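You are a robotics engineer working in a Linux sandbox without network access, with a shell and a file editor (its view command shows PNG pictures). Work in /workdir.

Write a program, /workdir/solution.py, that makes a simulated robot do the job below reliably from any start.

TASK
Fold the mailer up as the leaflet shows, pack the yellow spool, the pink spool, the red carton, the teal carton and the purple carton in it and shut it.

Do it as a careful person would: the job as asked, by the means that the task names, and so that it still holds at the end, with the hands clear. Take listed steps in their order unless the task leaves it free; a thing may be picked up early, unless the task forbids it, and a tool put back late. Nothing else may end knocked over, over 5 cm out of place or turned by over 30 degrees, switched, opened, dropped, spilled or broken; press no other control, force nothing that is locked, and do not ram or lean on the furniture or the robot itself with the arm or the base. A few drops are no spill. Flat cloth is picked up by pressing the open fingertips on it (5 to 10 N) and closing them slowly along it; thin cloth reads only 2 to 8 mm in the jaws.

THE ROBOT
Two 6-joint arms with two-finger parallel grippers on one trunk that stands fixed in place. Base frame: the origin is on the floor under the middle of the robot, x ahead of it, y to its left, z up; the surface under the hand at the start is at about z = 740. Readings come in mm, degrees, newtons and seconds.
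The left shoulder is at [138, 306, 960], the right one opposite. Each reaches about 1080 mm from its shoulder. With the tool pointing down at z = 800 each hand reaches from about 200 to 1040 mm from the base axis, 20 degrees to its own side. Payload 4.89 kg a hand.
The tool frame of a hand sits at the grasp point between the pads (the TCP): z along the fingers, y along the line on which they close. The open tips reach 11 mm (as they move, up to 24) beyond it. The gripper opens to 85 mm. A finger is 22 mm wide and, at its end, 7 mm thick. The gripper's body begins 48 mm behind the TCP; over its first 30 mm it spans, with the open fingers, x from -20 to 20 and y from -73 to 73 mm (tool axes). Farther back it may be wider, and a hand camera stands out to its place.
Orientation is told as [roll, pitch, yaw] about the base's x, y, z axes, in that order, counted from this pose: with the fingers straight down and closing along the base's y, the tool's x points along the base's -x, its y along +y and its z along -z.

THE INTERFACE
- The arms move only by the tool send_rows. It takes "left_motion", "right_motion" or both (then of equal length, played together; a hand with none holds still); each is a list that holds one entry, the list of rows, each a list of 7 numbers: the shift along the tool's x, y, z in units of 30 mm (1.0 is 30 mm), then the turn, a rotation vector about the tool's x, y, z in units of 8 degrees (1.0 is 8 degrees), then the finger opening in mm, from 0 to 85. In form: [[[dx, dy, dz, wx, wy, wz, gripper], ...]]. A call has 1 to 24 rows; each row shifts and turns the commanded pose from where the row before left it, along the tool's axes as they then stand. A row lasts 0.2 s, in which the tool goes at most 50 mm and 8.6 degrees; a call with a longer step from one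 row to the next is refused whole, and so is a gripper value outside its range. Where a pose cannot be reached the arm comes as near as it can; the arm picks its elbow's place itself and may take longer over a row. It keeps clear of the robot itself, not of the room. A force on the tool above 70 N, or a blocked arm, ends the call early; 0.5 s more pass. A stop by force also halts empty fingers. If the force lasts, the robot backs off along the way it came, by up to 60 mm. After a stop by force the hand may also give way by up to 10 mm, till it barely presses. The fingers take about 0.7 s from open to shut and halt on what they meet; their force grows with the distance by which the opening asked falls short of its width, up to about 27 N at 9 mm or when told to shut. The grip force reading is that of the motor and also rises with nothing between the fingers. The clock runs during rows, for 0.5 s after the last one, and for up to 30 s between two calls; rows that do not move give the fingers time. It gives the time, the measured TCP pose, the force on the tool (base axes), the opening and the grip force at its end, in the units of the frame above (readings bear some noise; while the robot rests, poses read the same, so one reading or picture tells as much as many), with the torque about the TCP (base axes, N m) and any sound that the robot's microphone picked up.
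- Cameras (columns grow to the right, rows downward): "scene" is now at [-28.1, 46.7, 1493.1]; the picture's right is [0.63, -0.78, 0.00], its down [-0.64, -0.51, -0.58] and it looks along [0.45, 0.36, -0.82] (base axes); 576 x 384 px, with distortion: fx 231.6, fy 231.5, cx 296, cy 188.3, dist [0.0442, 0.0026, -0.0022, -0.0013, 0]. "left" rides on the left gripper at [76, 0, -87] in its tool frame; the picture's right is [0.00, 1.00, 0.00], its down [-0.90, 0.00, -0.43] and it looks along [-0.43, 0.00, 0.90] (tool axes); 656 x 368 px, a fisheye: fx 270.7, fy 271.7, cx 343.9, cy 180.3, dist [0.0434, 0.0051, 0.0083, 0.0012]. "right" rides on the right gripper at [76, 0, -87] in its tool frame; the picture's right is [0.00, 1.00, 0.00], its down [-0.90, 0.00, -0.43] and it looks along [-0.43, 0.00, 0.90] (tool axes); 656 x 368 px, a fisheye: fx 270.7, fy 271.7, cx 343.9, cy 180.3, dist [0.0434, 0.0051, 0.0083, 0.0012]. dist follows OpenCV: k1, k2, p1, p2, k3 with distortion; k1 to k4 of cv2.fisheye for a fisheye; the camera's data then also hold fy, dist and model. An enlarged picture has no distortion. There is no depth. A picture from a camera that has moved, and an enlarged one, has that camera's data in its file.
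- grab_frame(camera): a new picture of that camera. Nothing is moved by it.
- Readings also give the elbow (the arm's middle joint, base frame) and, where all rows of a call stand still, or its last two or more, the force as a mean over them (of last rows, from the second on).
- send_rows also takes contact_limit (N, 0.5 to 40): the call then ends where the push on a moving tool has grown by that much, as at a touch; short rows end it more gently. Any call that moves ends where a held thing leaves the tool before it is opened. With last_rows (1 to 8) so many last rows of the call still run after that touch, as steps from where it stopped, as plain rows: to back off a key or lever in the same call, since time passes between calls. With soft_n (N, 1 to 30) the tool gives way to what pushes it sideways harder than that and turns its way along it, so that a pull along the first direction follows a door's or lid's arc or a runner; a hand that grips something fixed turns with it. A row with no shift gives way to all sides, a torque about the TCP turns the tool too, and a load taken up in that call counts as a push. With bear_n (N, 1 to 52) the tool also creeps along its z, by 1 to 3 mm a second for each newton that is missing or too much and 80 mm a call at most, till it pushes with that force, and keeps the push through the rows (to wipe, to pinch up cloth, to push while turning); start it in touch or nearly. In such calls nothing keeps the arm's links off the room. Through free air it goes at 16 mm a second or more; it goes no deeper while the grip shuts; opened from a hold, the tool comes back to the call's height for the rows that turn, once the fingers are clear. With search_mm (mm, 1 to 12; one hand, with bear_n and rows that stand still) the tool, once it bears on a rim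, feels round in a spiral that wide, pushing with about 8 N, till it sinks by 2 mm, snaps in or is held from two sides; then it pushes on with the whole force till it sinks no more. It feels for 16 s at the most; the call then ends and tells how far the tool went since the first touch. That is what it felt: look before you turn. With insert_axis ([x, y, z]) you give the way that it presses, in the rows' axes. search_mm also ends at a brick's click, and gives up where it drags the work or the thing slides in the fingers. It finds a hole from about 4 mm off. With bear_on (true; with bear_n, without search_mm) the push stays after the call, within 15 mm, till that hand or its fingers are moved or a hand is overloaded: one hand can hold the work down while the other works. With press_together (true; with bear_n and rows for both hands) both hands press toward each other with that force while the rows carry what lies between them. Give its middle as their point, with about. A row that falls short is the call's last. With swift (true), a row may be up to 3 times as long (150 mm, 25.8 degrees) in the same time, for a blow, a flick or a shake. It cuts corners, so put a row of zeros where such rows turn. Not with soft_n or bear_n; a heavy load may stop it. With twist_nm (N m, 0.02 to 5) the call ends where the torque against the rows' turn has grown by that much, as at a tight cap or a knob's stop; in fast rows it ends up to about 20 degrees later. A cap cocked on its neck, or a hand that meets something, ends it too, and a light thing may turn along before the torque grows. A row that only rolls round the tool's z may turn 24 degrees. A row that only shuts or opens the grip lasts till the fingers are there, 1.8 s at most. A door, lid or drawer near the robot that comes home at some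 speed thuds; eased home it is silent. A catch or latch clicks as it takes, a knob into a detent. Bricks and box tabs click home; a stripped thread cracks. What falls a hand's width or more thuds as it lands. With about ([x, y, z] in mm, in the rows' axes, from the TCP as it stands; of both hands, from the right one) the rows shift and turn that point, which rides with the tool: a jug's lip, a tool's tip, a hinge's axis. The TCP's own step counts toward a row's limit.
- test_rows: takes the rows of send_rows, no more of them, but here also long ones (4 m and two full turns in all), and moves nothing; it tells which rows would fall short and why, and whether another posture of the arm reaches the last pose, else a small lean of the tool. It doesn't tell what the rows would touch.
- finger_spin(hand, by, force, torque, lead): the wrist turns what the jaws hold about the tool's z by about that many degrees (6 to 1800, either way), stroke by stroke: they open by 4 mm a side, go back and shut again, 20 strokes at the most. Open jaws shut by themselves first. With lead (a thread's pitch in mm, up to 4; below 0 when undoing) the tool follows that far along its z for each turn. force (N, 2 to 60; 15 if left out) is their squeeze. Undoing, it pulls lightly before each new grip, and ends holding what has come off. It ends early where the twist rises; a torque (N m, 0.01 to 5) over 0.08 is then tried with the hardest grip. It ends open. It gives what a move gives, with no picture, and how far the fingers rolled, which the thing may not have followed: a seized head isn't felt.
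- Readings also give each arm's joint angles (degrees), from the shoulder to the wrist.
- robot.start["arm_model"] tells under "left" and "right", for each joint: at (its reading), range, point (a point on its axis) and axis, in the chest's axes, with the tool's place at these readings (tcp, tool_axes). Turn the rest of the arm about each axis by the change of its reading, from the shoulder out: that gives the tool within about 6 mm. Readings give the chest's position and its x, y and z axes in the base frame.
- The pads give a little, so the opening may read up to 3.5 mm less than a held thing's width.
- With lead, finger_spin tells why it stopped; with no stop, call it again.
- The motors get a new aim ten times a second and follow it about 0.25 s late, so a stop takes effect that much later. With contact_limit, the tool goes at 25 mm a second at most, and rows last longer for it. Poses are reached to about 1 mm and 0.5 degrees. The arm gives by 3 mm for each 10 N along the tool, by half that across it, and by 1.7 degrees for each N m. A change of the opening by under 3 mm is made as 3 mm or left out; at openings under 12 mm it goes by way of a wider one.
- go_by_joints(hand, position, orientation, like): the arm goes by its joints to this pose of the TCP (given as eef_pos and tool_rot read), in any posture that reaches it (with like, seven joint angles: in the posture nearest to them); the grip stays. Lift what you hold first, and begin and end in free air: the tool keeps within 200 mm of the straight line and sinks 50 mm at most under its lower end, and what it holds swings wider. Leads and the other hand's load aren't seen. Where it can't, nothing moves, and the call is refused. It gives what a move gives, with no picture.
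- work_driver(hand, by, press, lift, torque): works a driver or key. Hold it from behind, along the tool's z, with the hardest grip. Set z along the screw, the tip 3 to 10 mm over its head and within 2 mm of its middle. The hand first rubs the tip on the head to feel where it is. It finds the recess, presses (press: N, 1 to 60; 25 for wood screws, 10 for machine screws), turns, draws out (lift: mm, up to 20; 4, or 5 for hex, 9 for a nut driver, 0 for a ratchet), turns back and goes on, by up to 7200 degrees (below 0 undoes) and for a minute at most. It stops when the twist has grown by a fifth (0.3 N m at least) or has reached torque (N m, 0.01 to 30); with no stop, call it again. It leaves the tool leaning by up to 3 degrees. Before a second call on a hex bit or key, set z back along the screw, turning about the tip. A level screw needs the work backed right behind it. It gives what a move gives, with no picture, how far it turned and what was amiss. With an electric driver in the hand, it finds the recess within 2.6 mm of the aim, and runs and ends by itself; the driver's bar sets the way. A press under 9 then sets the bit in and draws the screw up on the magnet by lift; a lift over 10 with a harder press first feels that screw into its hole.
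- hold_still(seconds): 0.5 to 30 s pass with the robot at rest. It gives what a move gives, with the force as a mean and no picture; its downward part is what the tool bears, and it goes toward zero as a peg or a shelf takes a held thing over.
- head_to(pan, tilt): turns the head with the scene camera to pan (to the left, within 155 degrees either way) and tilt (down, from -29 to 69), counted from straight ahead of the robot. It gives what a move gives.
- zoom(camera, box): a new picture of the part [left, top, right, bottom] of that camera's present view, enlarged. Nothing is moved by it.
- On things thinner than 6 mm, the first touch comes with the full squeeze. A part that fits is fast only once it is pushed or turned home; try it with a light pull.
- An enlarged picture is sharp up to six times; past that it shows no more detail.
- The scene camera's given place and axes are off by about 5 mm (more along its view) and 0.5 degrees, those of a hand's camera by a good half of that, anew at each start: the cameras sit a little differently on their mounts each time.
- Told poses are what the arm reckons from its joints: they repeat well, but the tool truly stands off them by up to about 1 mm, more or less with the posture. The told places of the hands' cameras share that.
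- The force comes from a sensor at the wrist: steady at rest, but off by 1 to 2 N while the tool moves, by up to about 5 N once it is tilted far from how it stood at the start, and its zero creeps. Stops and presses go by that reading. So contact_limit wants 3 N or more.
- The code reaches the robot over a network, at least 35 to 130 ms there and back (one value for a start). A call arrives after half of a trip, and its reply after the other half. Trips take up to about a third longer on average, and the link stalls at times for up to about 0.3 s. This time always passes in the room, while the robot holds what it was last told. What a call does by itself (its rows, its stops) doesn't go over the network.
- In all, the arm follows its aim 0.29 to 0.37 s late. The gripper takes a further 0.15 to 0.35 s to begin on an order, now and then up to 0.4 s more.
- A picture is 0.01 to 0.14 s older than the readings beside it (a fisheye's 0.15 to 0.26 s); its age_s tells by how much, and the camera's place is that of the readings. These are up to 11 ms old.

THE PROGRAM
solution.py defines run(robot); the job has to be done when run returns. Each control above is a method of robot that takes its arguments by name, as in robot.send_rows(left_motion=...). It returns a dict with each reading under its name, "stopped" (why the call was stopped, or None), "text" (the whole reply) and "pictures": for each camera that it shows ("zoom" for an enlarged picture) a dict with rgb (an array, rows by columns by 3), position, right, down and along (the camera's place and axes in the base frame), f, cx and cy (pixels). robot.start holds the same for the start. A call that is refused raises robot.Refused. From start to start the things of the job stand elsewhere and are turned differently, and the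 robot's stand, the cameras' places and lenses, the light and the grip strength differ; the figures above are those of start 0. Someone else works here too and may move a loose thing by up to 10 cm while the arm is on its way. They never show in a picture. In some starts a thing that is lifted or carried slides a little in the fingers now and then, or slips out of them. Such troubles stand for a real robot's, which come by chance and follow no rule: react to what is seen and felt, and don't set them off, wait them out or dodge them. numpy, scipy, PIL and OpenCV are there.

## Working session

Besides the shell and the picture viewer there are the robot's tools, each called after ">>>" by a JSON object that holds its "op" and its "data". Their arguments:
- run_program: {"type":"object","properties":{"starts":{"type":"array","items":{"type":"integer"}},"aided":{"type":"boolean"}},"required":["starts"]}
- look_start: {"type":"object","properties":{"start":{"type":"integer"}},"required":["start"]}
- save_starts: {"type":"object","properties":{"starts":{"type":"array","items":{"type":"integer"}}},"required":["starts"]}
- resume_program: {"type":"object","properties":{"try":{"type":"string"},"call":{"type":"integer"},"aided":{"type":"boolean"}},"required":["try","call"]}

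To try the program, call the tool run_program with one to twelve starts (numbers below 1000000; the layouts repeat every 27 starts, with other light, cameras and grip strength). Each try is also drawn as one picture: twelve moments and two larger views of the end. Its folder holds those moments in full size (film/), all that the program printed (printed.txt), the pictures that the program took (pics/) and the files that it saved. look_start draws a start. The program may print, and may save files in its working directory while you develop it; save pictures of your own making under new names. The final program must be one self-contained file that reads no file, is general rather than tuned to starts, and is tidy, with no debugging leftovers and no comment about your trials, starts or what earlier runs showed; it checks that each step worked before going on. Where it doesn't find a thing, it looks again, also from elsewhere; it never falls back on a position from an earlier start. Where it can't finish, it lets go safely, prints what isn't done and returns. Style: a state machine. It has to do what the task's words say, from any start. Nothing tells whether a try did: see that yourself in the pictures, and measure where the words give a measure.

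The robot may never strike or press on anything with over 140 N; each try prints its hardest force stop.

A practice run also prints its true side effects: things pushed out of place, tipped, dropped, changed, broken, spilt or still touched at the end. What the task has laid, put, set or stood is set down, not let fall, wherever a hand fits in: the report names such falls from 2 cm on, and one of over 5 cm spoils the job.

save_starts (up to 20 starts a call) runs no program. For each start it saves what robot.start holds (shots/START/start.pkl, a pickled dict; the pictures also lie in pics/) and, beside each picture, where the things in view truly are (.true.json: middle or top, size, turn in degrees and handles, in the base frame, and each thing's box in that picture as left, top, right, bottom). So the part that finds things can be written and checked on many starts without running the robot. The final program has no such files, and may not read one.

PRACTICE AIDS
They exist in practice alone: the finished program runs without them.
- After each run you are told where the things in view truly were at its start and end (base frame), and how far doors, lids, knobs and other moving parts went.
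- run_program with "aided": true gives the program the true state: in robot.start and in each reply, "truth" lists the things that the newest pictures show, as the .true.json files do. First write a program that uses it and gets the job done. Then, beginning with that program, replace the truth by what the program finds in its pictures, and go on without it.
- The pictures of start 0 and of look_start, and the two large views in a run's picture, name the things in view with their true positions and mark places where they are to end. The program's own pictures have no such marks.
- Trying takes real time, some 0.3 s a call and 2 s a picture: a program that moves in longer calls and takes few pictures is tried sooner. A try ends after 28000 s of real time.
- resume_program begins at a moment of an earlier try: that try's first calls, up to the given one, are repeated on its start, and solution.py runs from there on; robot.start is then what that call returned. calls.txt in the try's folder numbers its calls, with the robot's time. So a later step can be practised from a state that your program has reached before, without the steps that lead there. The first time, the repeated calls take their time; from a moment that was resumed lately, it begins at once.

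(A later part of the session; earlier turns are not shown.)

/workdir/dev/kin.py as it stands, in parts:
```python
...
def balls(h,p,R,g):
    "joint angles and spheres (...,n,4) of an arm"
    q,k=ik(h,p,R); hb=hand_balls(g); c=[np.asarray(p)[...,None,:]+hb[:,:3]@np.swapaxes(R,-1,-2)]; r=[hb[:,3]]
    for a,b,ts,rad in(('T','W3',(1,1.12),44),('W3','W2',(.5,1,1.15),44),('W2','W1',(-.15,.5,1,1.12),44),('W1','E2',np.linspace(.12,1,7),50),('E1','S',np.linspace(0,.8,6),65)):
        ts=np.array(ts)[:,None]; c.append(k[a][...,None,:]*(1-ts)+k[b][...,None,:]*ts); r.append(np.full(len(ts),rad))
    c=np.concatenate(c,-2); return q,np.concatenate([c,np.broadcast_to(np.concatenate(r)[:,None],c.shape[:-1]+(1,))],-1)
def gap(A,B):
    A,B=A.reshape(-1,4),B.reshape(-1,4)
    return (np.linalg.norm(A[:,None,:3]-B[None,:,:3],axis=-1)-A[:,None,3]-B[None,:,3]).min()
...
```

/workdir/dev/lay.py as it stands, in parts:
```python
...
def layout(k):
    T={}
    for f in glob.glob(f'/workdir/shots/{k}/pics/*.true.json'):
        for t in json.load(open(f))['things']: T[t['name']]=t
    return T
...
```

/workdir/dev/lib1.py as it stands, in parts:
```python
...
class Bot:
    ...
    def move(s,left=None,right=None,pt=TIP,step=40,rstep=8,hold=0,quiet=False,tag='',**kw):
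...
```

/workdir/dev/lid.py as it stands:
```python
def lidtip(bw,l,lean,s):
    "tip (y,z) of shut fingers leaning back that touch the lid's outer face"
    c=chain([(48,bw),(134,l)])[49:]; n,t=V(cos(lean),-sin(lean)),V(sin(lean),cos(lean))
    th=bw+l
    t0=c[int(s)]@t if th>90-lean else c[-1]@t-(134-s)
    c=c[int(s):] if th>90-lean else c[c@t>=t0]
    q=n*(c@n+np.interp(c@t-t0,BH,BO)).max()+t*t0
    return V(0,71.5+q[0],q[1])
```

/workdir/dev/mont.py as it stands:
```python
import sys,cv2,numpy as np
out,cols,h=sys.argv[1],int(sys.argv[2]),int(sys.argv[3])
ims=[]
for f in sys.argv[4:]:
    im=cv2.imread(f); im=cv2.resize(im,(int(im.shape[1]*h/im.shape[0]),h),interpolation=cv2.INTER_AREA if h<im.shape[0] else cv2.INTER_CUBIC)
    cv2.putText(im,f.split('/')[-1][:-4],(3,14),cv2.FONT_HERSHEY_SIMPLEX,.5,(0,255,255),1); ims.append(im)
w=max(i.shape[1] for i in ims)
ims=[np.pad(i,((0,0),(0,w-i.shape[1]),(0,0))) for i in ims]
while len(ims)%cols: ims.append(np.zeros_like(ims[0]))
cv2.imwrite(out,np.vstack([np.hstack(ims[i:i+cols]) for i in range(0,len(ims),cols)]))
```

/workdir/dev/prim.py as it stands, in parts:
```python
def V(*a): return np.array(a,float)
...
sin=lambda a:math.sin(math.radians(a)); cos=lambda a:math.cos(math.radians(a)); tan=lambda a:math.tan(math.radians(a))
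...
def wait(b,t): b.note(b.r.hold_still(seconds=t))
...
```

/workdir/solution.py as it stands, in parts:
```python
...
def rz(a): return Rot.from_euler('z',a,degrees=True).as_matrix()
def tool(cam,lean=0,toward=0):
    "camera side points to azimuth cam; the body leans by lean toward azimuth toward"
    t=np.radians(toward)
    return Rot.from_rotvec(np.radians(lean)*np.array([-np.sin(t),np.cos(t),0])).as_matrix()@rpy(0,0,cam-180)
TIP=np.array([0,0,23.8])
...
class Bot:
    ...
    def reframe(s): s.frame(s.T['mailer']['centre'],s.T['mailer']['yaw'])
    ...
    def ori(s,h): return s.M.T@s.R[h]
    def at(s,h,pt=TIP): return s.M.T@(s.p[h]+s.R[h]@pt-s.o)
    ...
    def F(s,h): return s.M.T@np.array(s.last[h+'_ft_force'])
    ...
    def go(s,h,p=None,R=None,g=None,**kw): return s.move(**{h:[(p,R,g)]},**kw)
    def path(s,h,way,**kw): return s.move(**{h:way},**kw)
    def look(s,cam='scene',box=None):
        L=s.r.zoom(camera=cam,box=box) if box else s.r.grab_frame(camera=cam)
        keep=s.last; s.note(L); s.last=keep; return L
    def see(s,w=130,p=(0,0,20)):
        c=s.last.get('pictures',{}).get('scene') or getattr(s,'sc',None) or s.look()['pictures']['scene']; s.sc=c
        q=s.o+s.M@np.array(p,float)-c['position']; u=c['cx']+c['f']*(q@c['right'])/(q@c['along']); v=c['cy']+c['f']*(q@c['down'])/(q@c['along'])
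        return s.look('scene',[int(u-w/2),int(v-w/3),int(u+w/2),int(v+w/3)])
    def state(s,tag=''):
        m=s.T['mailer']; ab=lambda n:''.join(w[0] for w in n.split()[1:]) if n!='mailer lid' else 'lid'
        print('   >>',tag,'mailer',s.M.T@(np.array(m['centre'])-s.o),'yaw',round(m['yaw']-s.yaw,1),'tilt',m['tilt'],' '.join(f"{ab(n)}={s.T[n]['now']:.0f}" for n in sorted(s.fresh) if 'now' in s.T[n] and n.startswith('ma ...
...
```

View /workdir/dev/m.png

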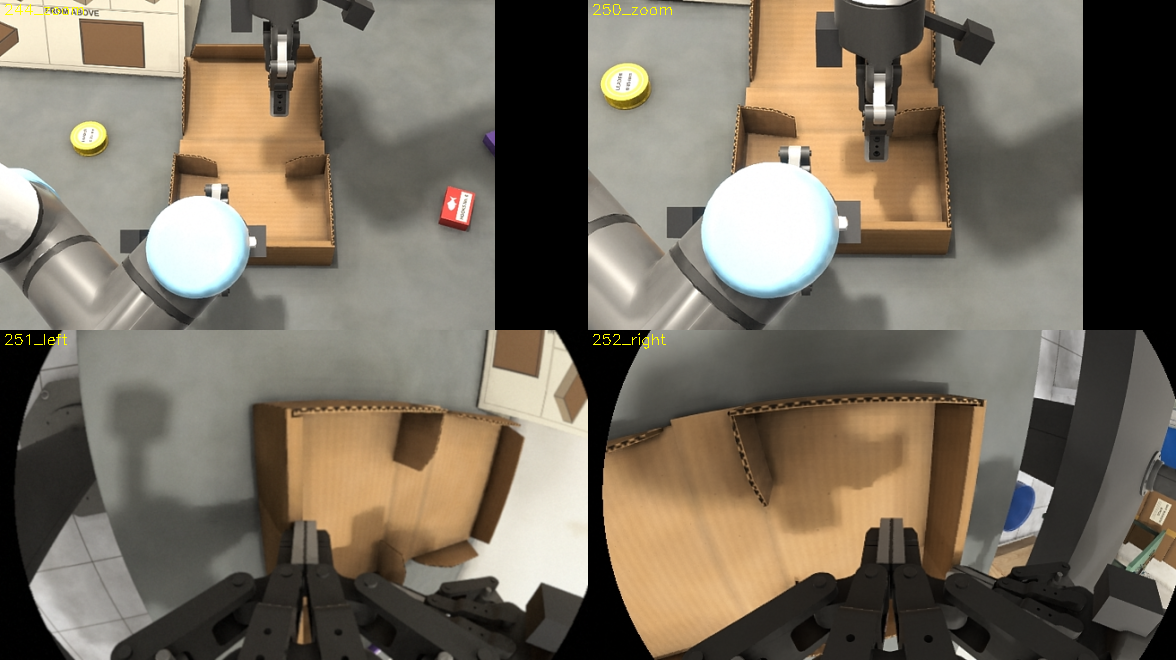

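```bash
cd /workdir
cat > dev/e17.py <<'E'
def run(robot):
    b=Bot(robot,(434,37),-87); b.look(); b.reframe(); b.g['left']=b.g['right']=0
    def A(a):
        r=a*.5; return (V(50,71.5,1.5)+V(0,cos(a),sin(a))*182.5+V(0,-sin(r),cos(r))*18.5,tool(0,r,-90))
    for aa in((5,10,15,20,30,40),(50,60,70),(80,88,92)):
        b.path('right',[A(a) for a in aa],hold=1,tag='lid',step=25); b.state()
    wait(b,3); b.see(200,(0,80,80)); b.state()
    b.path('right',[A(a) for a in(80,70,60)],step=25,quiet=True); b.go('right',None,None,45,hold=2,quiet=True); b.state()
    b.path('right',[(b.at('right')-b.ori('right')[:,2]*35,),((35,180,215),tool(0),0),((35,215,200),)],hold=1); b.see(200,(0,120,50)); b.state()
    X=V(35,0,0)
    b.go('right',(35,215,100),hold=1,quiet=True)
    for seg in([(45,0,100,0),(55,0,100,0),(65,3,102,0)],[(75,6,104,0),(83,8,108,0),(90,8,110,0)],[(90,18,110,5)]):
        b.path('right',[(X+lidtip(bw,l,ln,s),tool(0,ln,90)) for bw,l,s,ln in seg],step=15,hold=1,tag=str(seg[-1])); b.state()
    b.see(200,(0,50,50)); b.state()
    for seg in([(90,25,110),(90,35,108),(90,45,104)],[(90,55,98),(90,62,92)],[(90,70,88)],[(90,75,88)],[(90,79,88)]):
        b.path('right',[(X+lidtip(bw,l,10,s),tool(0,10,90)) for bw,l,s in seg],step=10,hold=1,tag=str(seg[-1])); b.state(); print(b.F('left'))
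    b.see(150,(0,0,50)); b.look('left'); b.look('right')
E
dev/mk dev/prim.py dev/prim2.py dev/lid.py dev/e17.py
cat > /tmp/t.py <<'E'
exec(open('/workdir/solution.py').read()); exec(open('/workdir/dev/kin.py').read())
o=V(433,38,740); M=rz(-87)
def B(h,p,R,g=0):
    R=M@R; return balls(h,o+M@V(*p)-R@TIP,R,g)
qb,sb=B('left',(-35,-64,52),tool(180,30,-90)); print(qb)
for bw,l,s in[(90,79,88)]:
    p=V(35,0,0)+lidtip(bw,l,10,s); q,sa=B('right',p,tool(0,10,90)); print(bw,l,p,q,gap(sa,sb).round())
for a in(60,80,92):
  r=a/2
  q,sa=B('right',V(50,71.5,1.5)+V(0,cos(a),sin(a))*183+V(0,-sin(r),cos(r))*18,tool(0,r,-90),0); print(q,gap(sa,sb))
E
python /tmp/t.py
```

```text
09:37:47
[ 44.3  21.2 139.8 182.4 111.6 -46.8]
90 79 [35.  -8.2 66.6] [ 32.8  25.7 105.7 122.7  85.1 -60.6] 40.0
[ 32.3  22.7 107.2 156.6 104.2 -64.1] 101.32268770401109
[ 38.2  17.6 118.5 170.5 111.7 -61.6] 45.53170099193008
[ 42.7  17.  124.6 180.2 117.4 -60. ] 32.8825369925234
```

>>> {"op": "resume_program", "data": {"try": "035_start14", "call": 180, "aided": true}}

```text
start 14: the program ran to its end; ended at 388 s after 24 calls; force stops 0; side effects: order box roll is still touched; picture: runs/037_start14/film.png
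truly, at the start (base frame, mm): mailer middle [426.0, 31.0, 741.0], turned -87.0 degrees; yellow spool middle [546.0, 274.0, 748.0], turned 2.0 degrees; mailer inside top [428.0, 31.0, 743.0], turned -87.0 degrees; pink spool middle [309.0, 229.0, 748.0], turned -6.0 degrees; red carton middle [454.0, -235.0, 748.0], turned -16.0 degrees; teal carton middle [366.0, -307.0, 748.0], turned 8.0 degrees; purple carton middle [548.0, -317.0, 748.0], turned 27.0 degrees; leaflet middle [776.0, 353.0, 873.0], turned -92.0 degrees; mailer left lid wing middle [609.0, 155.0, 741.0], turned to 0.0 degrees (shut 90.0, open 0.0); mailer left back ear middle [515.0, 161.0, 741.0], turned to 0.0 degrees (shut 90.0, open 0.0); mailer left side middle [420.0, 156.0, 741.0], turned to 0.0 degrees (shut 90.0, open 0.0); mailer lid middle [612.0, 40.0, 741.0], turned to -0.0 degrees (shut 90.0, open 0.0); mailer back wall middle [522.0, 35.0, 741.0], turned to -0.0 degrees (shut 90.0, open 0.0); mailer lid flap middle [698.0, 44.0, 741.0], turned to 0.0 degrees (shut 90.0, open 0.0); red bead pot middle [515.0, 510.0, 753.0], turned -90.0 degrees; mailer left front ear middle [322.0, 151.0, 741.0], turned to -0.0 degrees (shut 90.0, open 0.0)
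truly, at the end (base frame, mm): mailer middle [435.0, 37.0, 741.0], turned -87.0 degrees; yellow spool middle [546.0, 274.0, 748.0], turned 2.0 degrees; mailer inside top [436.0, 37.0, 743.0], turned -87.0 degrees; pink spool middle [309.0, 229.0, 748.0], turned -6.0 degrees; red carton middle [454.0, -235.0, 748.0], turned -16.0 degrees; teal carton middle [366.0, -307.0, 748.0], turned 8.0 degrees; purple carton middle [548.0, -317.0, 748.0], turned 27.0 degrees; mailer wall top middle [366.0, 34.0, 789.0], turned to 94.0 degrees (shut 90.0, open 0.0); mailer front wall middle [363.0, 34.0, 766.0], turned to 89.5 degrees (shut 90.0, open 0.0); mailer inner wall middle [370.0, 34.0, 765.0], turned to 85.1 degrees (shut 90.0, open 0.0); mailer right side middle [439.0, -64.0, 766.0], turned to 89.9 degrees (shut 90.0, open 0.0); mailer right front ear middle [370.0, -38.0, 766.0], turned to 89.6 degrees (shut 90.0, open 0.0); mailer right back ear middle [503.0, -35.0, 766.0], turned to 96.6 degrees (shut 90.0, open 0.0); mailer left side middle [430.0, 138.0, 766.0], turned to 89.9 degrees (shut 90.0, open 0.0); mailer back wall middle [525.0, 41.0, 757.0], turned to 39.0 degrees (shut 90.0, open 0.0); mailer left back ear middle [496.0, 115.0, 765.0], turned to 97.2 degrees (shut 90.0, open 0.0)
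truly, parts that move: mailer left lid wing turns from 90 (shut) to 0 (open) degrees: 0 at the start, 0 to 93.1 on the way, 93.1 at the end; mailer left back ear turns from 90 (shut) to 0 (open) degrees: 0 at the start, 0 to 167.3 on the way, 97.2 at the end; mailer left side turns from 90 (shut) to 0 (open) degrees: 0 at the start, 0 to 89.9 on the way, 89.9 at the end; mailer lid turns from 90 (shut) to 0 (open) degrees: -0 at the start, -0.3 to 13.4 on the way, 0.4 at the end; mailer back wall turns from 90 (shut) to 0 (open) degrees: -0 at the start, -0 to 84.6 on the way, 39 at the end; mailer lid flap turns from 90 (shut) to 0 (open) degrees: 0 at the start, 0 to 119.6 on the way, 86.9 at the end; mailer left front ear turns from 90 (shut) to 0 (open) degrees: -0 at the start, -0 to -0 on the way, -0 at the end; mailer right lid wing turns from 90 (shut) to 0 (open) degrees: 92.1 at the start, 92.1 to 92.1 on the way, 92.1 at the end
ot[ 51.1 124.3 187.7] F[-2.2 -0.1  0.3] w3.2 
   >>  mailer [1.1 0.9 2. ] yaw -1.0 tilt 1 bw=60 fw=90 iw=85 lbe=97 ls=90 lid=12 lf=53 rlw=92 rs=90 wt=94
lid 362.3s r cmd[ 50.   51.8 196.7] got[ 50.6  52.6 196.6] F[-2.5 -0.8  0.3] w2.9 
   >>  mailer [1.1 0.9 2. ] yaw -1.0 tilt 1 bw=84 fw=90 iw=85 lbe=97 llw=93 ls=90 lid=10 lf=43 rlw=92 wt=94
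   >>  mailer [1.1 0.9 2. ] yaw -1.0 tilt 0 bw=85 fw=90 iw=85 lbe=97 llw=93 ls=90 lid=9 lf=42 rlw=92 wt=94
   >>  mailer [1.1 0.9 1. ] yaw 0.0 tilt 0 bw=38 fw=90 iw=85 lbe=97 ls=90 lid=0 lf=68 rlw=92 rs=90 wt=94
 372.3s r cmd[ 35. 215. 200.] got[ 36.8 215.5 199.5] F[ 0.   0.  -0.3] w0.0 
   >>  mailer [1.1 0.9 1. ] yaw 0.0 tilt 0 bw=38 fw=90 iw=85 lbe=97 ls=90 lid=0 lf=68 rlw=92 rs=90 wt=94
(65, 3, 102, 0) 376.2s r cmd[ 35.  155.4 136.7] got[ 36.  156.7 136.6] F[-0.2  0.  -0.5] w0.0 
   >>  mailer [1.1 0.9 1. ] yaw 0.0 tilt 0 bw=39 fw=90 iw=85 lbe=97 llw=93 ls=90 lid=0 lf=87 rlw=92 wt=94
(90, 8, 110, 0) 378.8s r cmd[ 35.   68.1 158.6] got[ 36.2  69.5 158.6] F[-0.1  0.1 -0.7] w0.0 
   >>  mailer [1.1 0.9 2. ] yaw 0.0 tilt 0 fw=90 iw=85 lbe=97 ls=90 lid=0 lf=87 rbe=97 rlw=92 rs=90 wt=94
(90, 18, 110, 5) 380.1s r cmd[ 35.   46.6 153.9] got[ 36.2  47.5 154.3] F[-0.1  0.5 -0.6] w0.0 
   >>  mailer [1.1 0.9 1. ] yaw 0.0 tilt 0 fw=90 iw=85 lbe=97 ls=90 lid=0 lf=87 rbe=97 rlw=92 rs=90 wt=94
   >>  mailer [1.1 0.9 1. ] yaw 0.0 tilt 0 fw=90 iw=85 lbe=97 ls=90 lid=0 lf=87 rbe=97 rlw=92 rs=90 wt=94
(90, 45, 104) 382.4s r cmd[ 35.    5.4 123. ] got[ 36.    6.8 122.4] F[ 0.6  1.  -0.1] w0.0 
   >>  mailer [1.1 0.9 1. ] yaw 0.0 tilt 0 bw=39 fw=90 iw=85 lbe=97 ls=90 lid=0 rbe=97 rlw=92 rs=90 wt=94
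[-1.7  1.5 18.7]
(90, 62, 92) 384.1s r cmd[35.  -2.6 92.9] got[35.6 -1.3 92.8] F[ 0.3  0.4 -0.2] w0.0 
   >>  mailer [1.1 0.9 1. ] yaw 0.0 tilt 0 bw=39 fw=90 iw=85 lbe=97 ls=90 lid=0 rbe=97 rlw=92 rs=90 wt=94
[-1.4  1.1 18.8]
(90, 70, 88) 385.4s r cmd[35.  -4.3 79.9] got[35.7 -2.9 79.5] F[ 0.3  0.3 -0.2] w0.0 
   >>  mailer [1.1 0.9 1. ] yaw 0.0 tilt 0 bw=39 fw=90 iw=85 lbe=97 ls=90 lid=0 rbe=97 rlw=92 rs=90 wt=94
[-1.8  1.2 18.9]
(90, 75, 88) 386.5s r cmd[35.  -6.7 72.6] got[35.9 -5.2 72.3] F[ 0.3  0.3 -0.2] w0.0 
   >>  mailer [1.1 0.9 1. ] yaw 0.0 tilt 0 bw=39 fw=90 iw=85 lbe=97 ls=90 lid=0 rbe=97 rlw=92 rs=90 wt=94
[-1.5  1.3 18.8]
(90, 79, 88) 387.6s r cmd[35.  -8.2 66.6] got[35.9 -6.2 66.3] F[ 0.6  0.5 -0.3] w0.0 
   >>  mailer [1.1 0.9 1. ] yaw 0.0 tilt 0 bw=39 fw=90 iw=85 lbe=97 ls=90 lid=0 rbe=97 rlw=92 rs=90 wt=94
[-1.3  1.2 18.9]
```

```bash
cd /workdir; dev/pr; python dev/mont.py dev/m.png 3 300 $(ls runs/037_start14/pics/*.png | tail -6)
```

```text
09:40:02
```

View /workdir/dev/m.png

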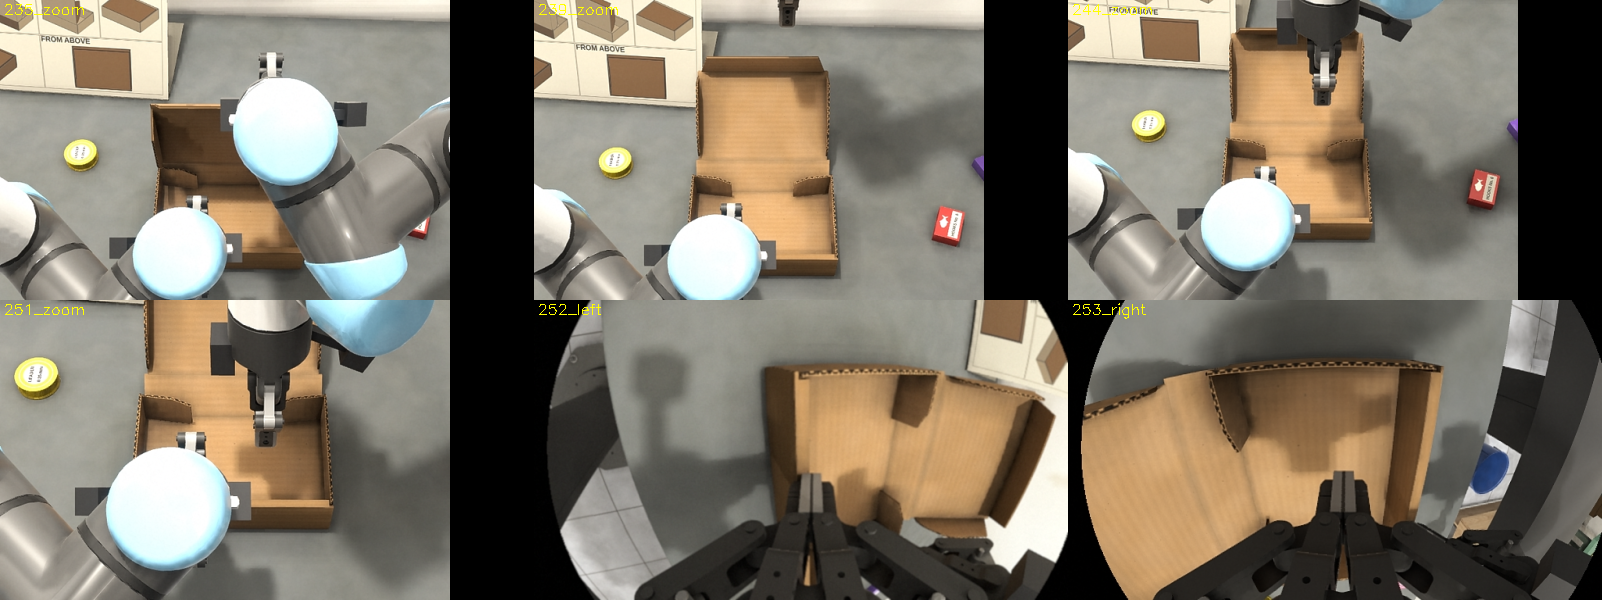

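```bash
cd /workdir
tail -3 runs/037_start14/calls.txt
cat > dev/e18.py <<'E'
def run(robot):
    b=Bot(robot,(435,37),-87); b.look(); b.reframe(); b.g['left']=b.g['right']=0
    X=V(35,0,0)
    b.path('right',[((35,0,200),tool(0)),((35,255,190),),((35,255,45),)],hold=1,quiet=True)
    for seg in([(26,0,96,0),(35,0,99,0),(45,0,102,0),(55,0,105,0)],[(65,3,108,0),(75,6,110,0),(83,8,112,0),(90,8,112,0)],[(90,18,110,5)]):
        b.path('right',[(X+lidtip(bw,l,ln,s),tool(0,ln,90)) for bw,l,s,ln in seg],step=15,hold=1,tag=str(seg[-1])); b.state()
    b.see(200,(0,50,50)); b.state()
    for seg in([(90,25,110),(90,35,108),(90,45,104)],[(90,55,98),(90,62,92)],[(90,70,88)],[(90,75,88)],[(90,79,88)]):
        b.path('right',[(X+lidtip(bw,l,10,s),tool(0,10,90)) for bw,l,s in seg],step=10,hold=1,tag=str(seg[-1])); b.state(); print(b.F('left'))
    b.see(150,(0,0,50)); b.look('left'); b.look('right')
E
dev/mk dev/prim.py dev/prim2.py dev/lid.py dev/e18.py
```

```text
202 387.8 s zoom
203 387.9 s grab_frame
204 388.2 s grab_frame
09:40:47
```

>>> {"op": "resume_program", "data": {"try": "037_start14", "call": 204, "aided": true}}

```text
start 14: the program ran to its end; ended at 408 s after 15 calls; force stops 0; side effects: order box roll is still touched; order box lid is still touched; order box flap is still touched; picture: runs/038_start14/film.png
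truly, at the start (base frame, mm): mailer middle [426.0, 31.0, 741.0], turned -87.0 degrees; yellow spool middle [546.0, 274.0, 748.0], turned 2.0 degrees; mailer inside top [428.0, 31.0, 743.0], turned -87.0 degrees; pink spool middle [309.0, 229.0, 748.0], turned -6.0 degrees; red carton middle [454.0, -235.0, 748.0], turned -16.0 degrees; teal carton middle [366.0, -307.0, 748.0], turned 8.0 degrees; purple carton middle [548.0, -317.0, 748.0], turned 27.0 degrees; leaflet middle [776.0, 353.0, 873.0], turned -92.0 degrees; mailer left lid wing middle [609.0, 155.0, 741.0], turned to 0.0 degrees (shut 90.0, open 0.0); mailer left back ear middle [515.0, 161.0, 741.0], turned to 0.0 degrees (shut 90.0, open 0.0); mailer left side middle [420.0, 156.0, 741.0], turned to 0.0 degrees (shut 90.0, open 0.0); mailer lid middle [612.0, 40.0, 741.0], turned to -0.0 degrees (shut 90.0, open 0.0); mailer back wall middle [522.0, 35.0, 741.0], turned to -0.0 degrees (shut 90.0, open 0.0); mailer lid flap middle [698.0, 44.0, 741.0], turned to 0.0 degrees (shut 90.0, open 0.0); red bead pot middle [515.0, 510.0, 753.0], turned -90.0 degrees; mailer left front ear middle [322.0, 151.0, 741.0], turned to -0.0 degrees (shut 90.0, open 0.0)
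truly, at the end (base frame, mm): mailer middle [431.0, 37.0, 741.0], turned -88.0 degrees; yellow spool middle [546.0, 274.0, 748.0], turned 2.0 degrees; pink spool middle [309.0, 229.0, 748.0], turned -6.0 degrees; red carton middle [454.0, -235.0, 748.0], turned -16.0 degrees; teal carton middle [366.0, -307.0, 748.0], turned 8.0 degrees; purple carton middle [548.0, -317.0, 748.0], turned 27.0 degrees; mailer wall top middle [362.0, 34.0, 789.0], turned to 95.1 degrees (shut 90.0, open 0.0); mailer lid middle [449.0, 38.0, 821.0], turned to 68.1 degrees (shut 90.0, open 0.0); mailer lid flap middle [377.0, 35.0, 838.0], turned to 75.2 degrees (shut 90.0, open 0.0); mailer front wall middle [359.0, 34.0, 766.0], turned to 89.3 degrees (shut 90.0, open 0.0); mailer inner wall middle [366.0, 34.0, 765.0], turned to 84.0 degrees (shut 90.0, open 0.0); mailer right lid wing middle [442.0, -59.0, 806.0], turned to 91.9 degrees (shut 90.0, open 0.0); mailer left lid wing middle [434.0, 133.0, 806.0], turned to 92.8 degrees (shut 90.0, open 0.0); mailer right side middle [435.0, -65.0, 766.0], turned to 89.8 degrees (shut 90.0, open 0.0); mailer left side middle [427.0, 138.0, 766.0], turned to 89.9 degrees (shut 90.0, open 0.0); mailer right back ear middle [502.0, -35.0, 766.0], turned to 89.2 degrees (shut 90.0, open 0.0)
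truly, parts that move: mailer left lid wing turns from 90 (shut) to 0 (open) degrees: 0 at the start, 0 to 93.1 on the way, 92.8 at the end; mailer left back ear turns from 90 (shut) to 0 (open) degrees: 0 at the start, 0 to 97.2 on the way, 97.1 at the end; mailer left side turns from 90 (shut) to 0 (open) degrees: 0 at the start, 0 to 89.9 on the way, 89.9 at the end; mailer lid turns from 90 (shut) to 0 (open) degrees: -0 at the start, -0.3 to 68.1 on the way, 68.1 at the end; mailer back wall turns from 90 (shut) to 0 (open) degrees: -0 at the start, -0 to 39 on the way, 39 at the end; mailer lid flap turns from 90 (shut) to 0 (open) degrees: 0 at the start, 0 to 119.6 on the way, 75.2 at the end; mailer left front ear turns from 90 (shut) to 0 (open) degrees: -0 at the start, -0 to -0 on the way, -0 at the end; mailer wall top turns from 90 (shut) to 0 (open) degrees: 93.8 at the start, 93.8 to 95.1 on the way, 95.1 at the end
(55, 0, 105, 0) 395.2s r cmd[ 35.  189.1 120.7] got[ 34.4 188.  120.5] F[-0.5  0.5 -0.7] w0.0 
   >>  mailer [-0.2 -4.   1. ] yaw -1.0 tilt 0 fw=91 iw=85 llw=93 ls=90 lid=1 lf=87 rfe=90 rlw=92 wt=94
(90, 8, 112, 0) 398.3s r cmd[ 35.   67.9 160.6] got[ 34.4  67.4 160.3] F[0.2 1.3 0.1] w0.0 
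   >>  mailer [-0.2 -4.   1. ] yaw -1.0 tilt 0 fw=91 iw=85 llw=93 ls=90 lid=7 lf=87 rfe=90 rlw=92 wt=94
(90, 18, 110, 5) 399.7s r cmd[ 35.   46.6 153.9] got[ 34.   46.8 154.1] F[-0.1  1.5  1. ] w0.0 
   >>  mailer [-0.2 -4.   1. ] yaw -1.0 tilt 0 fw=91 iw=85 llw=93 ls=90 lid=15 lf=87 rfe=90 rlw=92 wt=94
   >>  mailer [-0.2 -4.   1. ] yaw -1.0 tilt 0 fw=91 iw=85 llw=93 ls=90 lid=15 lf=87 rfe=90 rlw=92 wt=94
(90, 45, 104) 402.1s r cmd[ 35.    5.4 123. ] got[ 34.5   4.8 123.3] F[0.1 0.7 1. ] w0.0 
   >>  mailer [-0.2 -4.   1. ] yaw -1.0 tilt 0 fw=91 iw=85 llw=93 ls=90 lid=42 lf=87 rfe=90 rlw=92 wt=94
[-2.5 -4.5 19.6]
(90, 62, 92) 403.8s r cmd[35.  -2.6 92.9] got[34.4 -3.1 93.8] F[0.9 0.3 3.7] w0.0 
   >>  mailer [-0.2 -4.   1. ] yaw -1.0 tilt 0 fw=91 iw=85 llw=93 ls=90 lid=59 lf=87 rlw=92 rs=90 wt=94
[-2.3 -5.1 19.2]
(90, 70, 88) 405.1s r cmd[35.  -4.3 79.9] got[34.4  0.8 89.8] F[ 3.8  8.7 23.4] w0.0 
   >>  mailer [-0.2 -4.   1. ] yaw -1.0 tilt 0 fw=90 iw=84 llw=93 ls=90 lid=68 lf=77 rlw=92 rs=90 wt=95
[-1.9 -8.1 18.2]
(90, 75, 88) 406.2s r cmd[35.  -6.7 72.6] got[34.3  0.6 89.4] F[ 5.4 12.  38. ] w0.0 
   >>  mailer [-0.2 -4.   1. ] yaw -1.0 tilt 0 fw=89 iw=84 llw=93 ls=90 lid=68 lf=76 rlw=92 rs=90 wt=95
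[-1.8 -8.7 17. ]
(90, 79, 88) 407.3s r cmd[35.  -8.2 66.6] got[34.2  0.6 89.2] F[ 7.6 13.9 52.2] w0.0 
   >>  mailer [-0.2 -4.   1. ] yaw -1.0 tilt 0 fw=89 iw=84 llw=93 ls=90 lid=68 lf=75 rlw=92 rs=90 wt=95
[-0.5 -9.8 15.5]
```

```bash
cd /workdir; dev/pr; python dev/mont.py dev/m.png 2 330 $(ls runs/038_start14/pics/*.png | tail -4)
```

```text
09:42:46
```

View /workdir/dev/m.png

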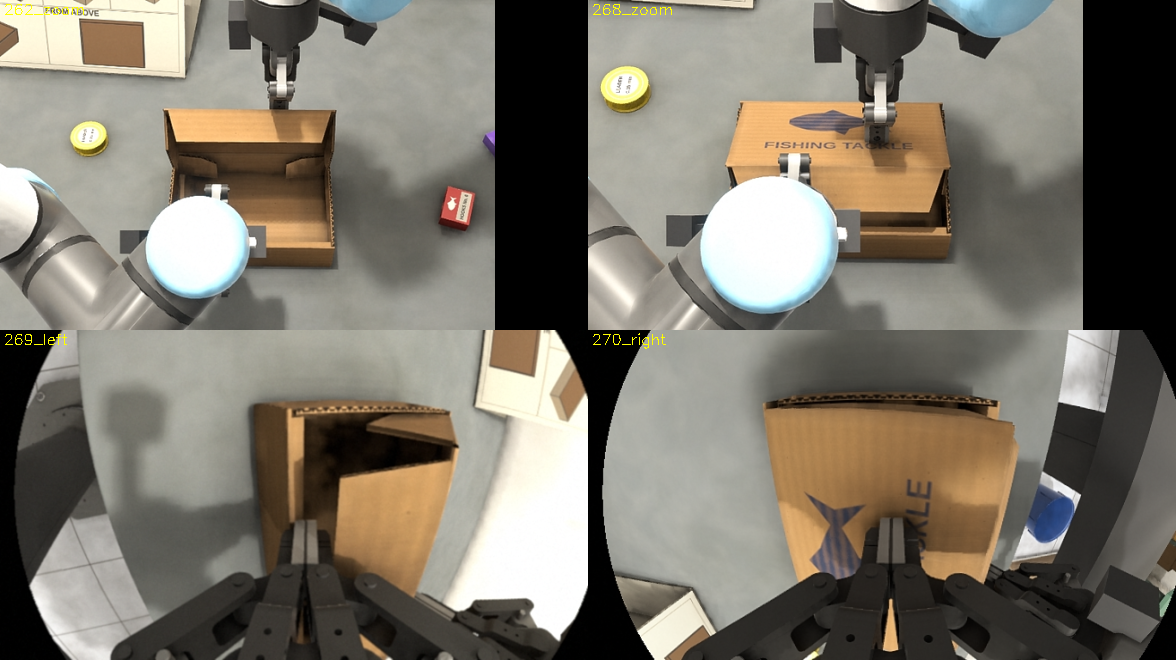

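```bash
cd /workdir
tail -16 runs/038_start14/calls.txt | tr '\n' ';'
cat > dev/e19.py <<'E'
def run(robot):
    b=Bot(robot,(431,37),-88); b.look(); b.reframe(); b.g['left']=b.g['right']=0
    X=V(35,0,0); A=lambda bw,l,s:(X+lidtip(bw,l,10,s),tool(0,10,90))
    b.path('left',[((-35,-66,62),),((-35,-100,70),tool(180,35,-90))],quiet=True)
    b.path('right',[A(90,55,92),A(90,62,82),A(90,66,76)],step=10,hold=1); b.state(); b.see(150,(0,0,50)); b.state()
    for y in(-72,-67,-62): b.go('left',(-35,y,70),step=6,hold=1); b.state()
    for l,z in((70,63),(74,60),(78,60)):
        b.move(left=[((-35,-62,z),)],right=[A(90,l,76)],step=6,hold=1); b.state()
        if b.F('right')[2]>14: return
    b.go('left',(-35,-100,80),quiet=True)
    for l,s in((84,84),(88,92),(90,96),(91,98),(92,100)):
        b.path('right',[A(90,l,s)],step=6,hold=1); b.state()
        if b.F('right')[2]>20: break
    b.see(150,(0,0,50)); b.look('left')
    p=b.at('right'); b.go('right',p+Z*15,step=5,hold=2); b.state(); b.go('right',p+Z*100,hold=2); wait(b,4); b.see(150,(0,0,50)); b.state(); b.look('left')
E
dev/mk dev/prim.py dev/prim2.py dev/lid.py dev/e19.py
```

```text
204 388.2 s grab_frame;205 388.3 s grab_frame;206 392.3 s send_rows;207 395.2 s send_rows;208 398.3 s send_rows;209 399.7 s send_rows;210 399.8 s grab_frame;211 399.9 s zoom;212 402.1 s send_rows;213 403.8 s send_rows;214 405.1 s send_rows;215 406.2 s send_rows;216 407.3 s send_rows;217 407.5 s zoom;218 407.6 s grab_frame;219 407.7 s grab_frame;09:43:53
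```

>>> {"op": "resume_program", "data": {"try": "038_start14", "call": 212, "aided": true}}

```text
start 14: the program ran to its end; ended at 429 s after 24 calls; force stops 0; side effects: order box lid is still touched; picture: runs/039_start14/film.png
truly, at the start (base frame, mm): mailer middle [426.0, 31.0, 741.0], turned -87.0 degrees; yellow spool middle [546.0, 274.0, 748.0], turned 2.0 degrees; mailer inside top [428.0, 31.0, 743.0], turned -87.0 degrees; pink spool middle [309.0, 229.0, 748.0], turned -6.0 degrees; red carton middle [454.0, -235.0, 748.0], turned -16.0 degrees; teal carton middle [366.0, -307.0, 748.0], turned 8.0 degrees; purple carton middle [548.0, -317.0, 748.0], turned 27.0 degrees; leaflet middle [776.0, 353.0, 873.0], turned -92.0 degrees; mailer left lid wing middle [609.0, 155.0, 741.0], turned to 0.0 degrees (shut 90.0, open 0.0); mailer left back ear middle [515.0, 161.0, 741.0], turned to 0.0 degrees (shut 90.0, open 0.0); mailer left side middle [420.0, 156.0, 741.0], turned to 0.0 degrees (shut 90.0, open 0.0); mailer lid middle [612.0, 40.0, 741.0], turned to -0.0 degrees (shut 90.0, open 0.0); mailer back wall middle [522.0, 35.0, 741.0], turned to -0.0 degrees (shut 90.0, open 0.0); mailer lid flap middle [698.0, 44.0, 741.0], turned to 0.0 degrees (shut 90.0, open 0.0); red bead pot middle [515.0, 510.0, 753.0], turned -90.0 degrees; mailer left front ear middle [322.0, 151.0, 741.0], turned to -0.0 degrees (shut 90.0, open 0.0)
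truly, at the end (base frame, mm): mailer middle [400.0, 35.0, 741.0], turned -91.0 degrees; yellow spool middle [546.0, 274.0, 748.0], turned 2.0 degrees; mailer inside top [402.0, 35.0, 743.0], turned -91.0 degrees; pink spool middle [309.0, 229.0, 748.0], turned -6.0 degrees; red carton middle [454.0, -235.0, 748.0], turned -16.0 degrees; teal carton middle [366.0, -307.0, 748.0], turned 8.0 degrees; purple carton middle [548.0, -317.0, 748.0], turned 27.0 degrees; mailer lid flap middle [386.0, 35.0, 878.0], turned to 87.1 degrees (shut 90.0, open 0.0); mailer wall top middle [332.0, 36.0, 789.0], turned to 93.8 degrees (shut 90.0, open 0.0); mailer front wall middle [328.0, 37.0, 766.0], turned to 89.4 degrees (shut 90.0, open 0.0); mailer inner wall middle [336.0, 36.0, 765.0], turned to 85.3 degrees (shut 90.0, open 0.0); mailer lid middle [444.0, 34.0, 838.0], turned to 58.0 degrees (shut 90.0, open 0.0); mailer right lid wing middle [426.0, -62.0, 829.0], turned to 92.0 degrees (shut 90.0, open 0.0); mailer right front ear middle [330.0, -36.0, 766.0], turned to 89.6 degrees (shut 90.0, open 0.0); mailer left side middle [403.0, 136.0, 766.0], turned to 89.9 degrees (shut 90.0, open 0.0); mailer left lid wing middle [431.0, 130.0, 829.0], turned to 92.9 degrees (shut 90.0, open 0.0)
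truly, parts that move: mailer left lid wing turns from 90 (shut) to 0 (open) degrees: 0 at the start, 0 to 93.1 on the way, 92.9 at the end; mailer left back ear turns from 90 (shut) to 0 (open) degrees: 0 at the start, 0 to 97.2 on the way, 97.1 at the end; mailer left side turns from 90 (shut) to 0 (open) degrees: 0 at the start, 0 to 89.9 on the way, 89.9 at the end; mailer lid turns from 90 (shut) to 0 (open) degrees: -0 at the start, -0 to 92.1 on the way, 58 at the end; mailer back wall turns from 90 (shut) to 0 (open) degrees: -0 at the start, -0 to 90.7 on the way, 86.7 at the end; mailer lid flap turns from 90 (shut) to 0 (open) degrees: 0 at the start, 0 to 118.2 on the way, 87.1 at the end; mailer left front ear turns from 90 (shut) to 0 (open) degrees: -0 at the start, -0 to -0 on the way, -0 at the end; mailer wall top turns from 90 (shut) to 0 (open) degrees: 94 at the start, 93.8 to 94 on the way, 93.8 at the end
] yaw 0.0 tilt 0 bw=91 fw=89 iw=85 llw=93 lid=62 lf=98 rbe=97 rlw=92 wt=94
 408.9s l cmd[-35. -67.  70.] got[-35.4 -65.2  63. ] F[-1.4  0.  -0.9] w0.0 
   >>  mailer [-0.1 -4.   1. ] yaw 0.0 tilt 0 bw=91 fw=89 iw=85 llw=93 lid=62 lf=105 rbe=97 rlw=92 wt=94
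 410.0s l cmd[-35. -62.  70.] got[-35.4 -60.3  62.7] F[-1.2 -0.7 -0.8] w0.0 
   >>  mailer [-0.1 -4.   1. ] yaw 0.0 tilt 0 bw=91 fw=89 iw=85 llw=93 lid=62 lf=113 rbe=97 rlw=92 wt=94
 411.4s l cmd[-35. -62.  63.] got[-35.6 -60.2  55.3] F[-1.4  0.  -0.6] w0.0 
 411.4s r cmd[35.   7.  75.8] got[35.4  7.5 76.4] F[0.2 0.6 2.2] w0.0 
   >>  mailer [-0.1 -3.   1. ] yaw -1.0 tilt 0 bw=91 fw=89 iw=85 llw=93 lid=67 lf=114 rbe=97 rlw=92 wt=94
 412.5s l cmd[-35. -62.  60.] got[-35.6 -60.5  52.4] F[-1.3 -0.4  0.5] w0.0 
 412.5s r cmd[35.   5.3 70.8] got[35.1  6.1 72.1] F[0.9 1.5 2.7] w0.0 
   >>  mailer [-0.1 -3.   1. ] yaw -1.0 tilt 0 bw=91 fw=89 iw=85 llw=93 lid=71 lf=114 rbe=97 rlw=92 wt=94
 413.6s l cmd[-35. -62.  60.] got[-35.5 -60.5  52.2] F[-1.7 -0.6  0.1] w0.0 
 413.6s r cmd[35.   3.9 65.6] got[35.1  5.3 68.3] F[1.5 2.3 5.7] w0.0 
   >>  mailer [-0.1 -3.   1. ] yaw -1.0 tilt 0 bw=91 fw=89 iw=85 lid=74 lf=118 rbe=97 rlw=92 rs=90 wt=94
 416.0s r cmd[35.  -5.5 58.6] got[35.4 -5.3 59. ] F[0.3 1.  1.4] w0.0 
   >>  mailer [ -0.4 -11.    1. ] yaw -2.0 tilt 0 bw=91 fw=89 iw=85 lid=82 lf=96 rbe=97 rlw=92 rs=90 wt=94
 417.4s r cmd[ 35.  -14.   53.1] got[ 35.3 -13.3  53.7] F[0.3 0.9 1. ] w0.0 
   >>  mailer [  0.4 -18.    1. ] yaw -2.0 tilt 0 bw=91 fw=89 iw=85 lid=87 lf=93 rbe=97 rlw=92 rs=90 wt=94
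 418.5s r cmd[ 35.  -18.1  49.9] got[ 35.7 -17.5  50. ] F[0.2 1.4 1.5] w0.0 
   >>  mailer [  0.3 -21.    1. ] yaw -2.0 tilt 0 bw=91 fw=89 iw=85 lid=91 lf=90 rbe=97 rlw=92 rs=90 wt=94
 419.6s r cmd[ 35.  -20.1  48.2] got[ 35.5 -19.1  48.3] F[0.5 1.1 1.1] w0.0 
   >>  mailer [  0.2 -23.    1. ] yaw -2.0 tilt 0 bw=91 fw=89 iw=85 lid=92 lf=88 rbe=97 rfe=90 rlw=92 rs=90 wt=94
 420.7s r cmd[ 35.  -22.1  46.4] got[ 35.5 -20.7  48.2] F[0.9 1.7 4.1] w0.0 
   >>  mailer [  0.2 -24.    1. ] yaw -2.0 tilt 0 bw=91 fw=89 iw=85 lid=92 lf=88 rbe=97 rfe=90 rlw=92 rs=90 wt=94
 422.7s r cmd[ 35.  -22.1  61.4] got[ 35.8 -21.5  61.3] F[ 0.5 -0.2 -0.8] w0.0 
   >>  mailer [  0.1 -25.    1. ] yaw -2.0 tilt 0 bw=87 fw=89 iw=85 lid=85 lf=92 rbe=90 rlw=92 rs=90 wt=94
 424.4s r cmd[ 35.  -22.1 146.4] got[ 35.5 -21.7 146.2] F[0.  0.8 0. ] w0.0 
   >>  mailer [  0.9 -31.1   1. ] yaw -3.0 tilt 0 fw=89 iw=85 llw=93 ls=90 lid=58 lf=87 rfe=90 rlw=92 wt=94
```

```bash
cd /workdir; dev/pr; python dev/mont.py dev/m.png 3 280 $(ls runs/039_start14/pics/*.png | tail -6)
```

```text
09:45:35
```

View /workdir/dev/m.png

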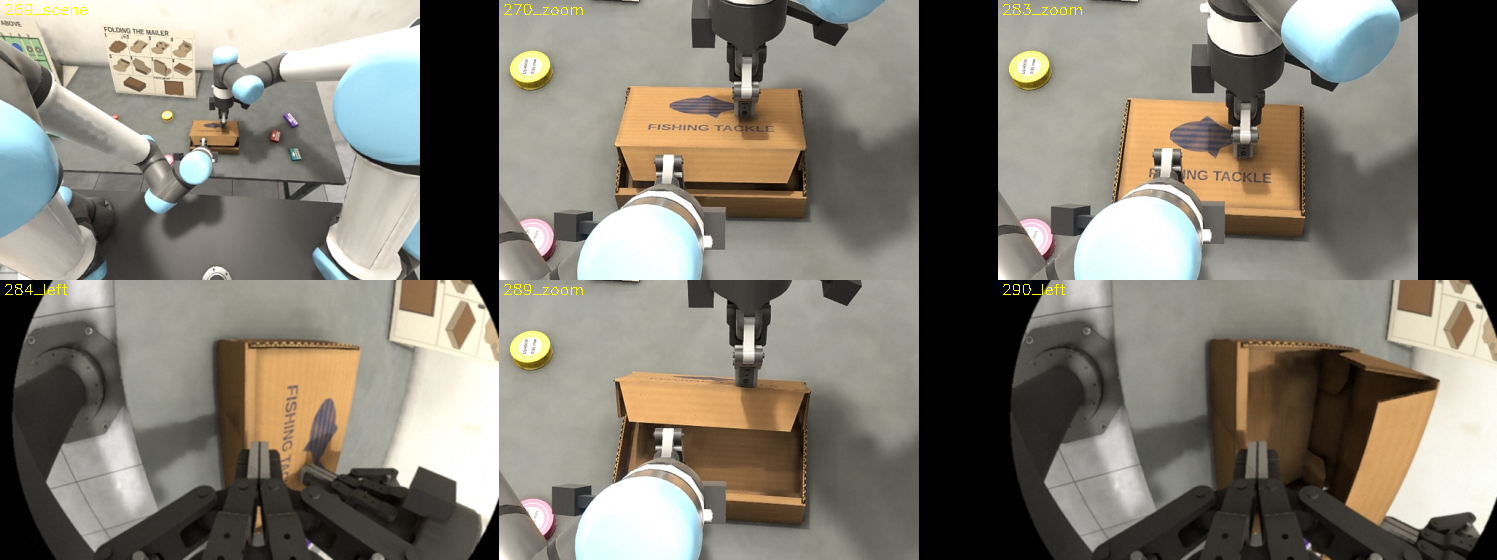

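```bash
cd /workdir
tail -12 runs/039_start14/calls.txt | tr '\n' ';'
cat > dev/e20.py <<'E'
def run(robot):
    b=Bot(robot,(407,36),-90); b.look(); b.reframe(); b.g['left']=b.g['right']=0; b.state()
    b.path('left',[((-35,-56,75),tool(180,25,-120)),((-35,-54,58),)],hold=1)
    for z in(53,50,47,44,41):
        b.go('left',(-35,-54,z),step=4,hold=1); b.state()
        if b.F('left')[2]>22: break
    wait(b,3); b.state()
    b.go('right',b.at('right')+Z*80,hold=1); b.state()
    b.go('left',(-35,-54,58),step=3,hold=2); b.state()
    b.go('left',(-35,-54,70),step=3,hold=2); b.state()
    b.go('left',(-35,-110,130),hold=2); wait(b,3); b.see(150,(0,0,50)); b.state()
E
dev/mk dev/prim.py dev/prim2.py dev/lid.py dev/e20.py; ls runs/003_start14/pics runs/004_start14/pics pics | head -40
```

```text
225 416.0 s send_rows;226 417.4 s send_rows;227 418.5 s send_rows;228 419.6 s send_rows;229 420.7 s send_rows;230 420.9 s zoom;231 421.0 s grab_frame;232 422.7 s send_rows;233 424.4 s send_rows;234 429.1 s hold_still;235 429.2 s zoom;236 429.3 s grab_frame;09:46:00
pics:

runs/003_start14/pics:
000_left.json
000_left.png
000_right.json
000_right.png
000_scene.json
000_scene.png
002_scene.json
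002_scene.png
005_scene.json
005_scene.png
006_zoom.json
006_zoom.png
008_zoom.json
008_zoom.png

runs/004_start14/pics:
000_left.json
000_left.png
000_right.json
000_right.png
000_scene.json
000_scene.png
002_left.json
002_left.png
003_zoom.json
003_zoom.png
005_zoom.json
005_zoom.png
008_zoom.json
008_zoom.png
012_right.json
012_right.png
013_zoom.json
013_zoom.png
015_right.json
015_right.png
016_zoom.json
```

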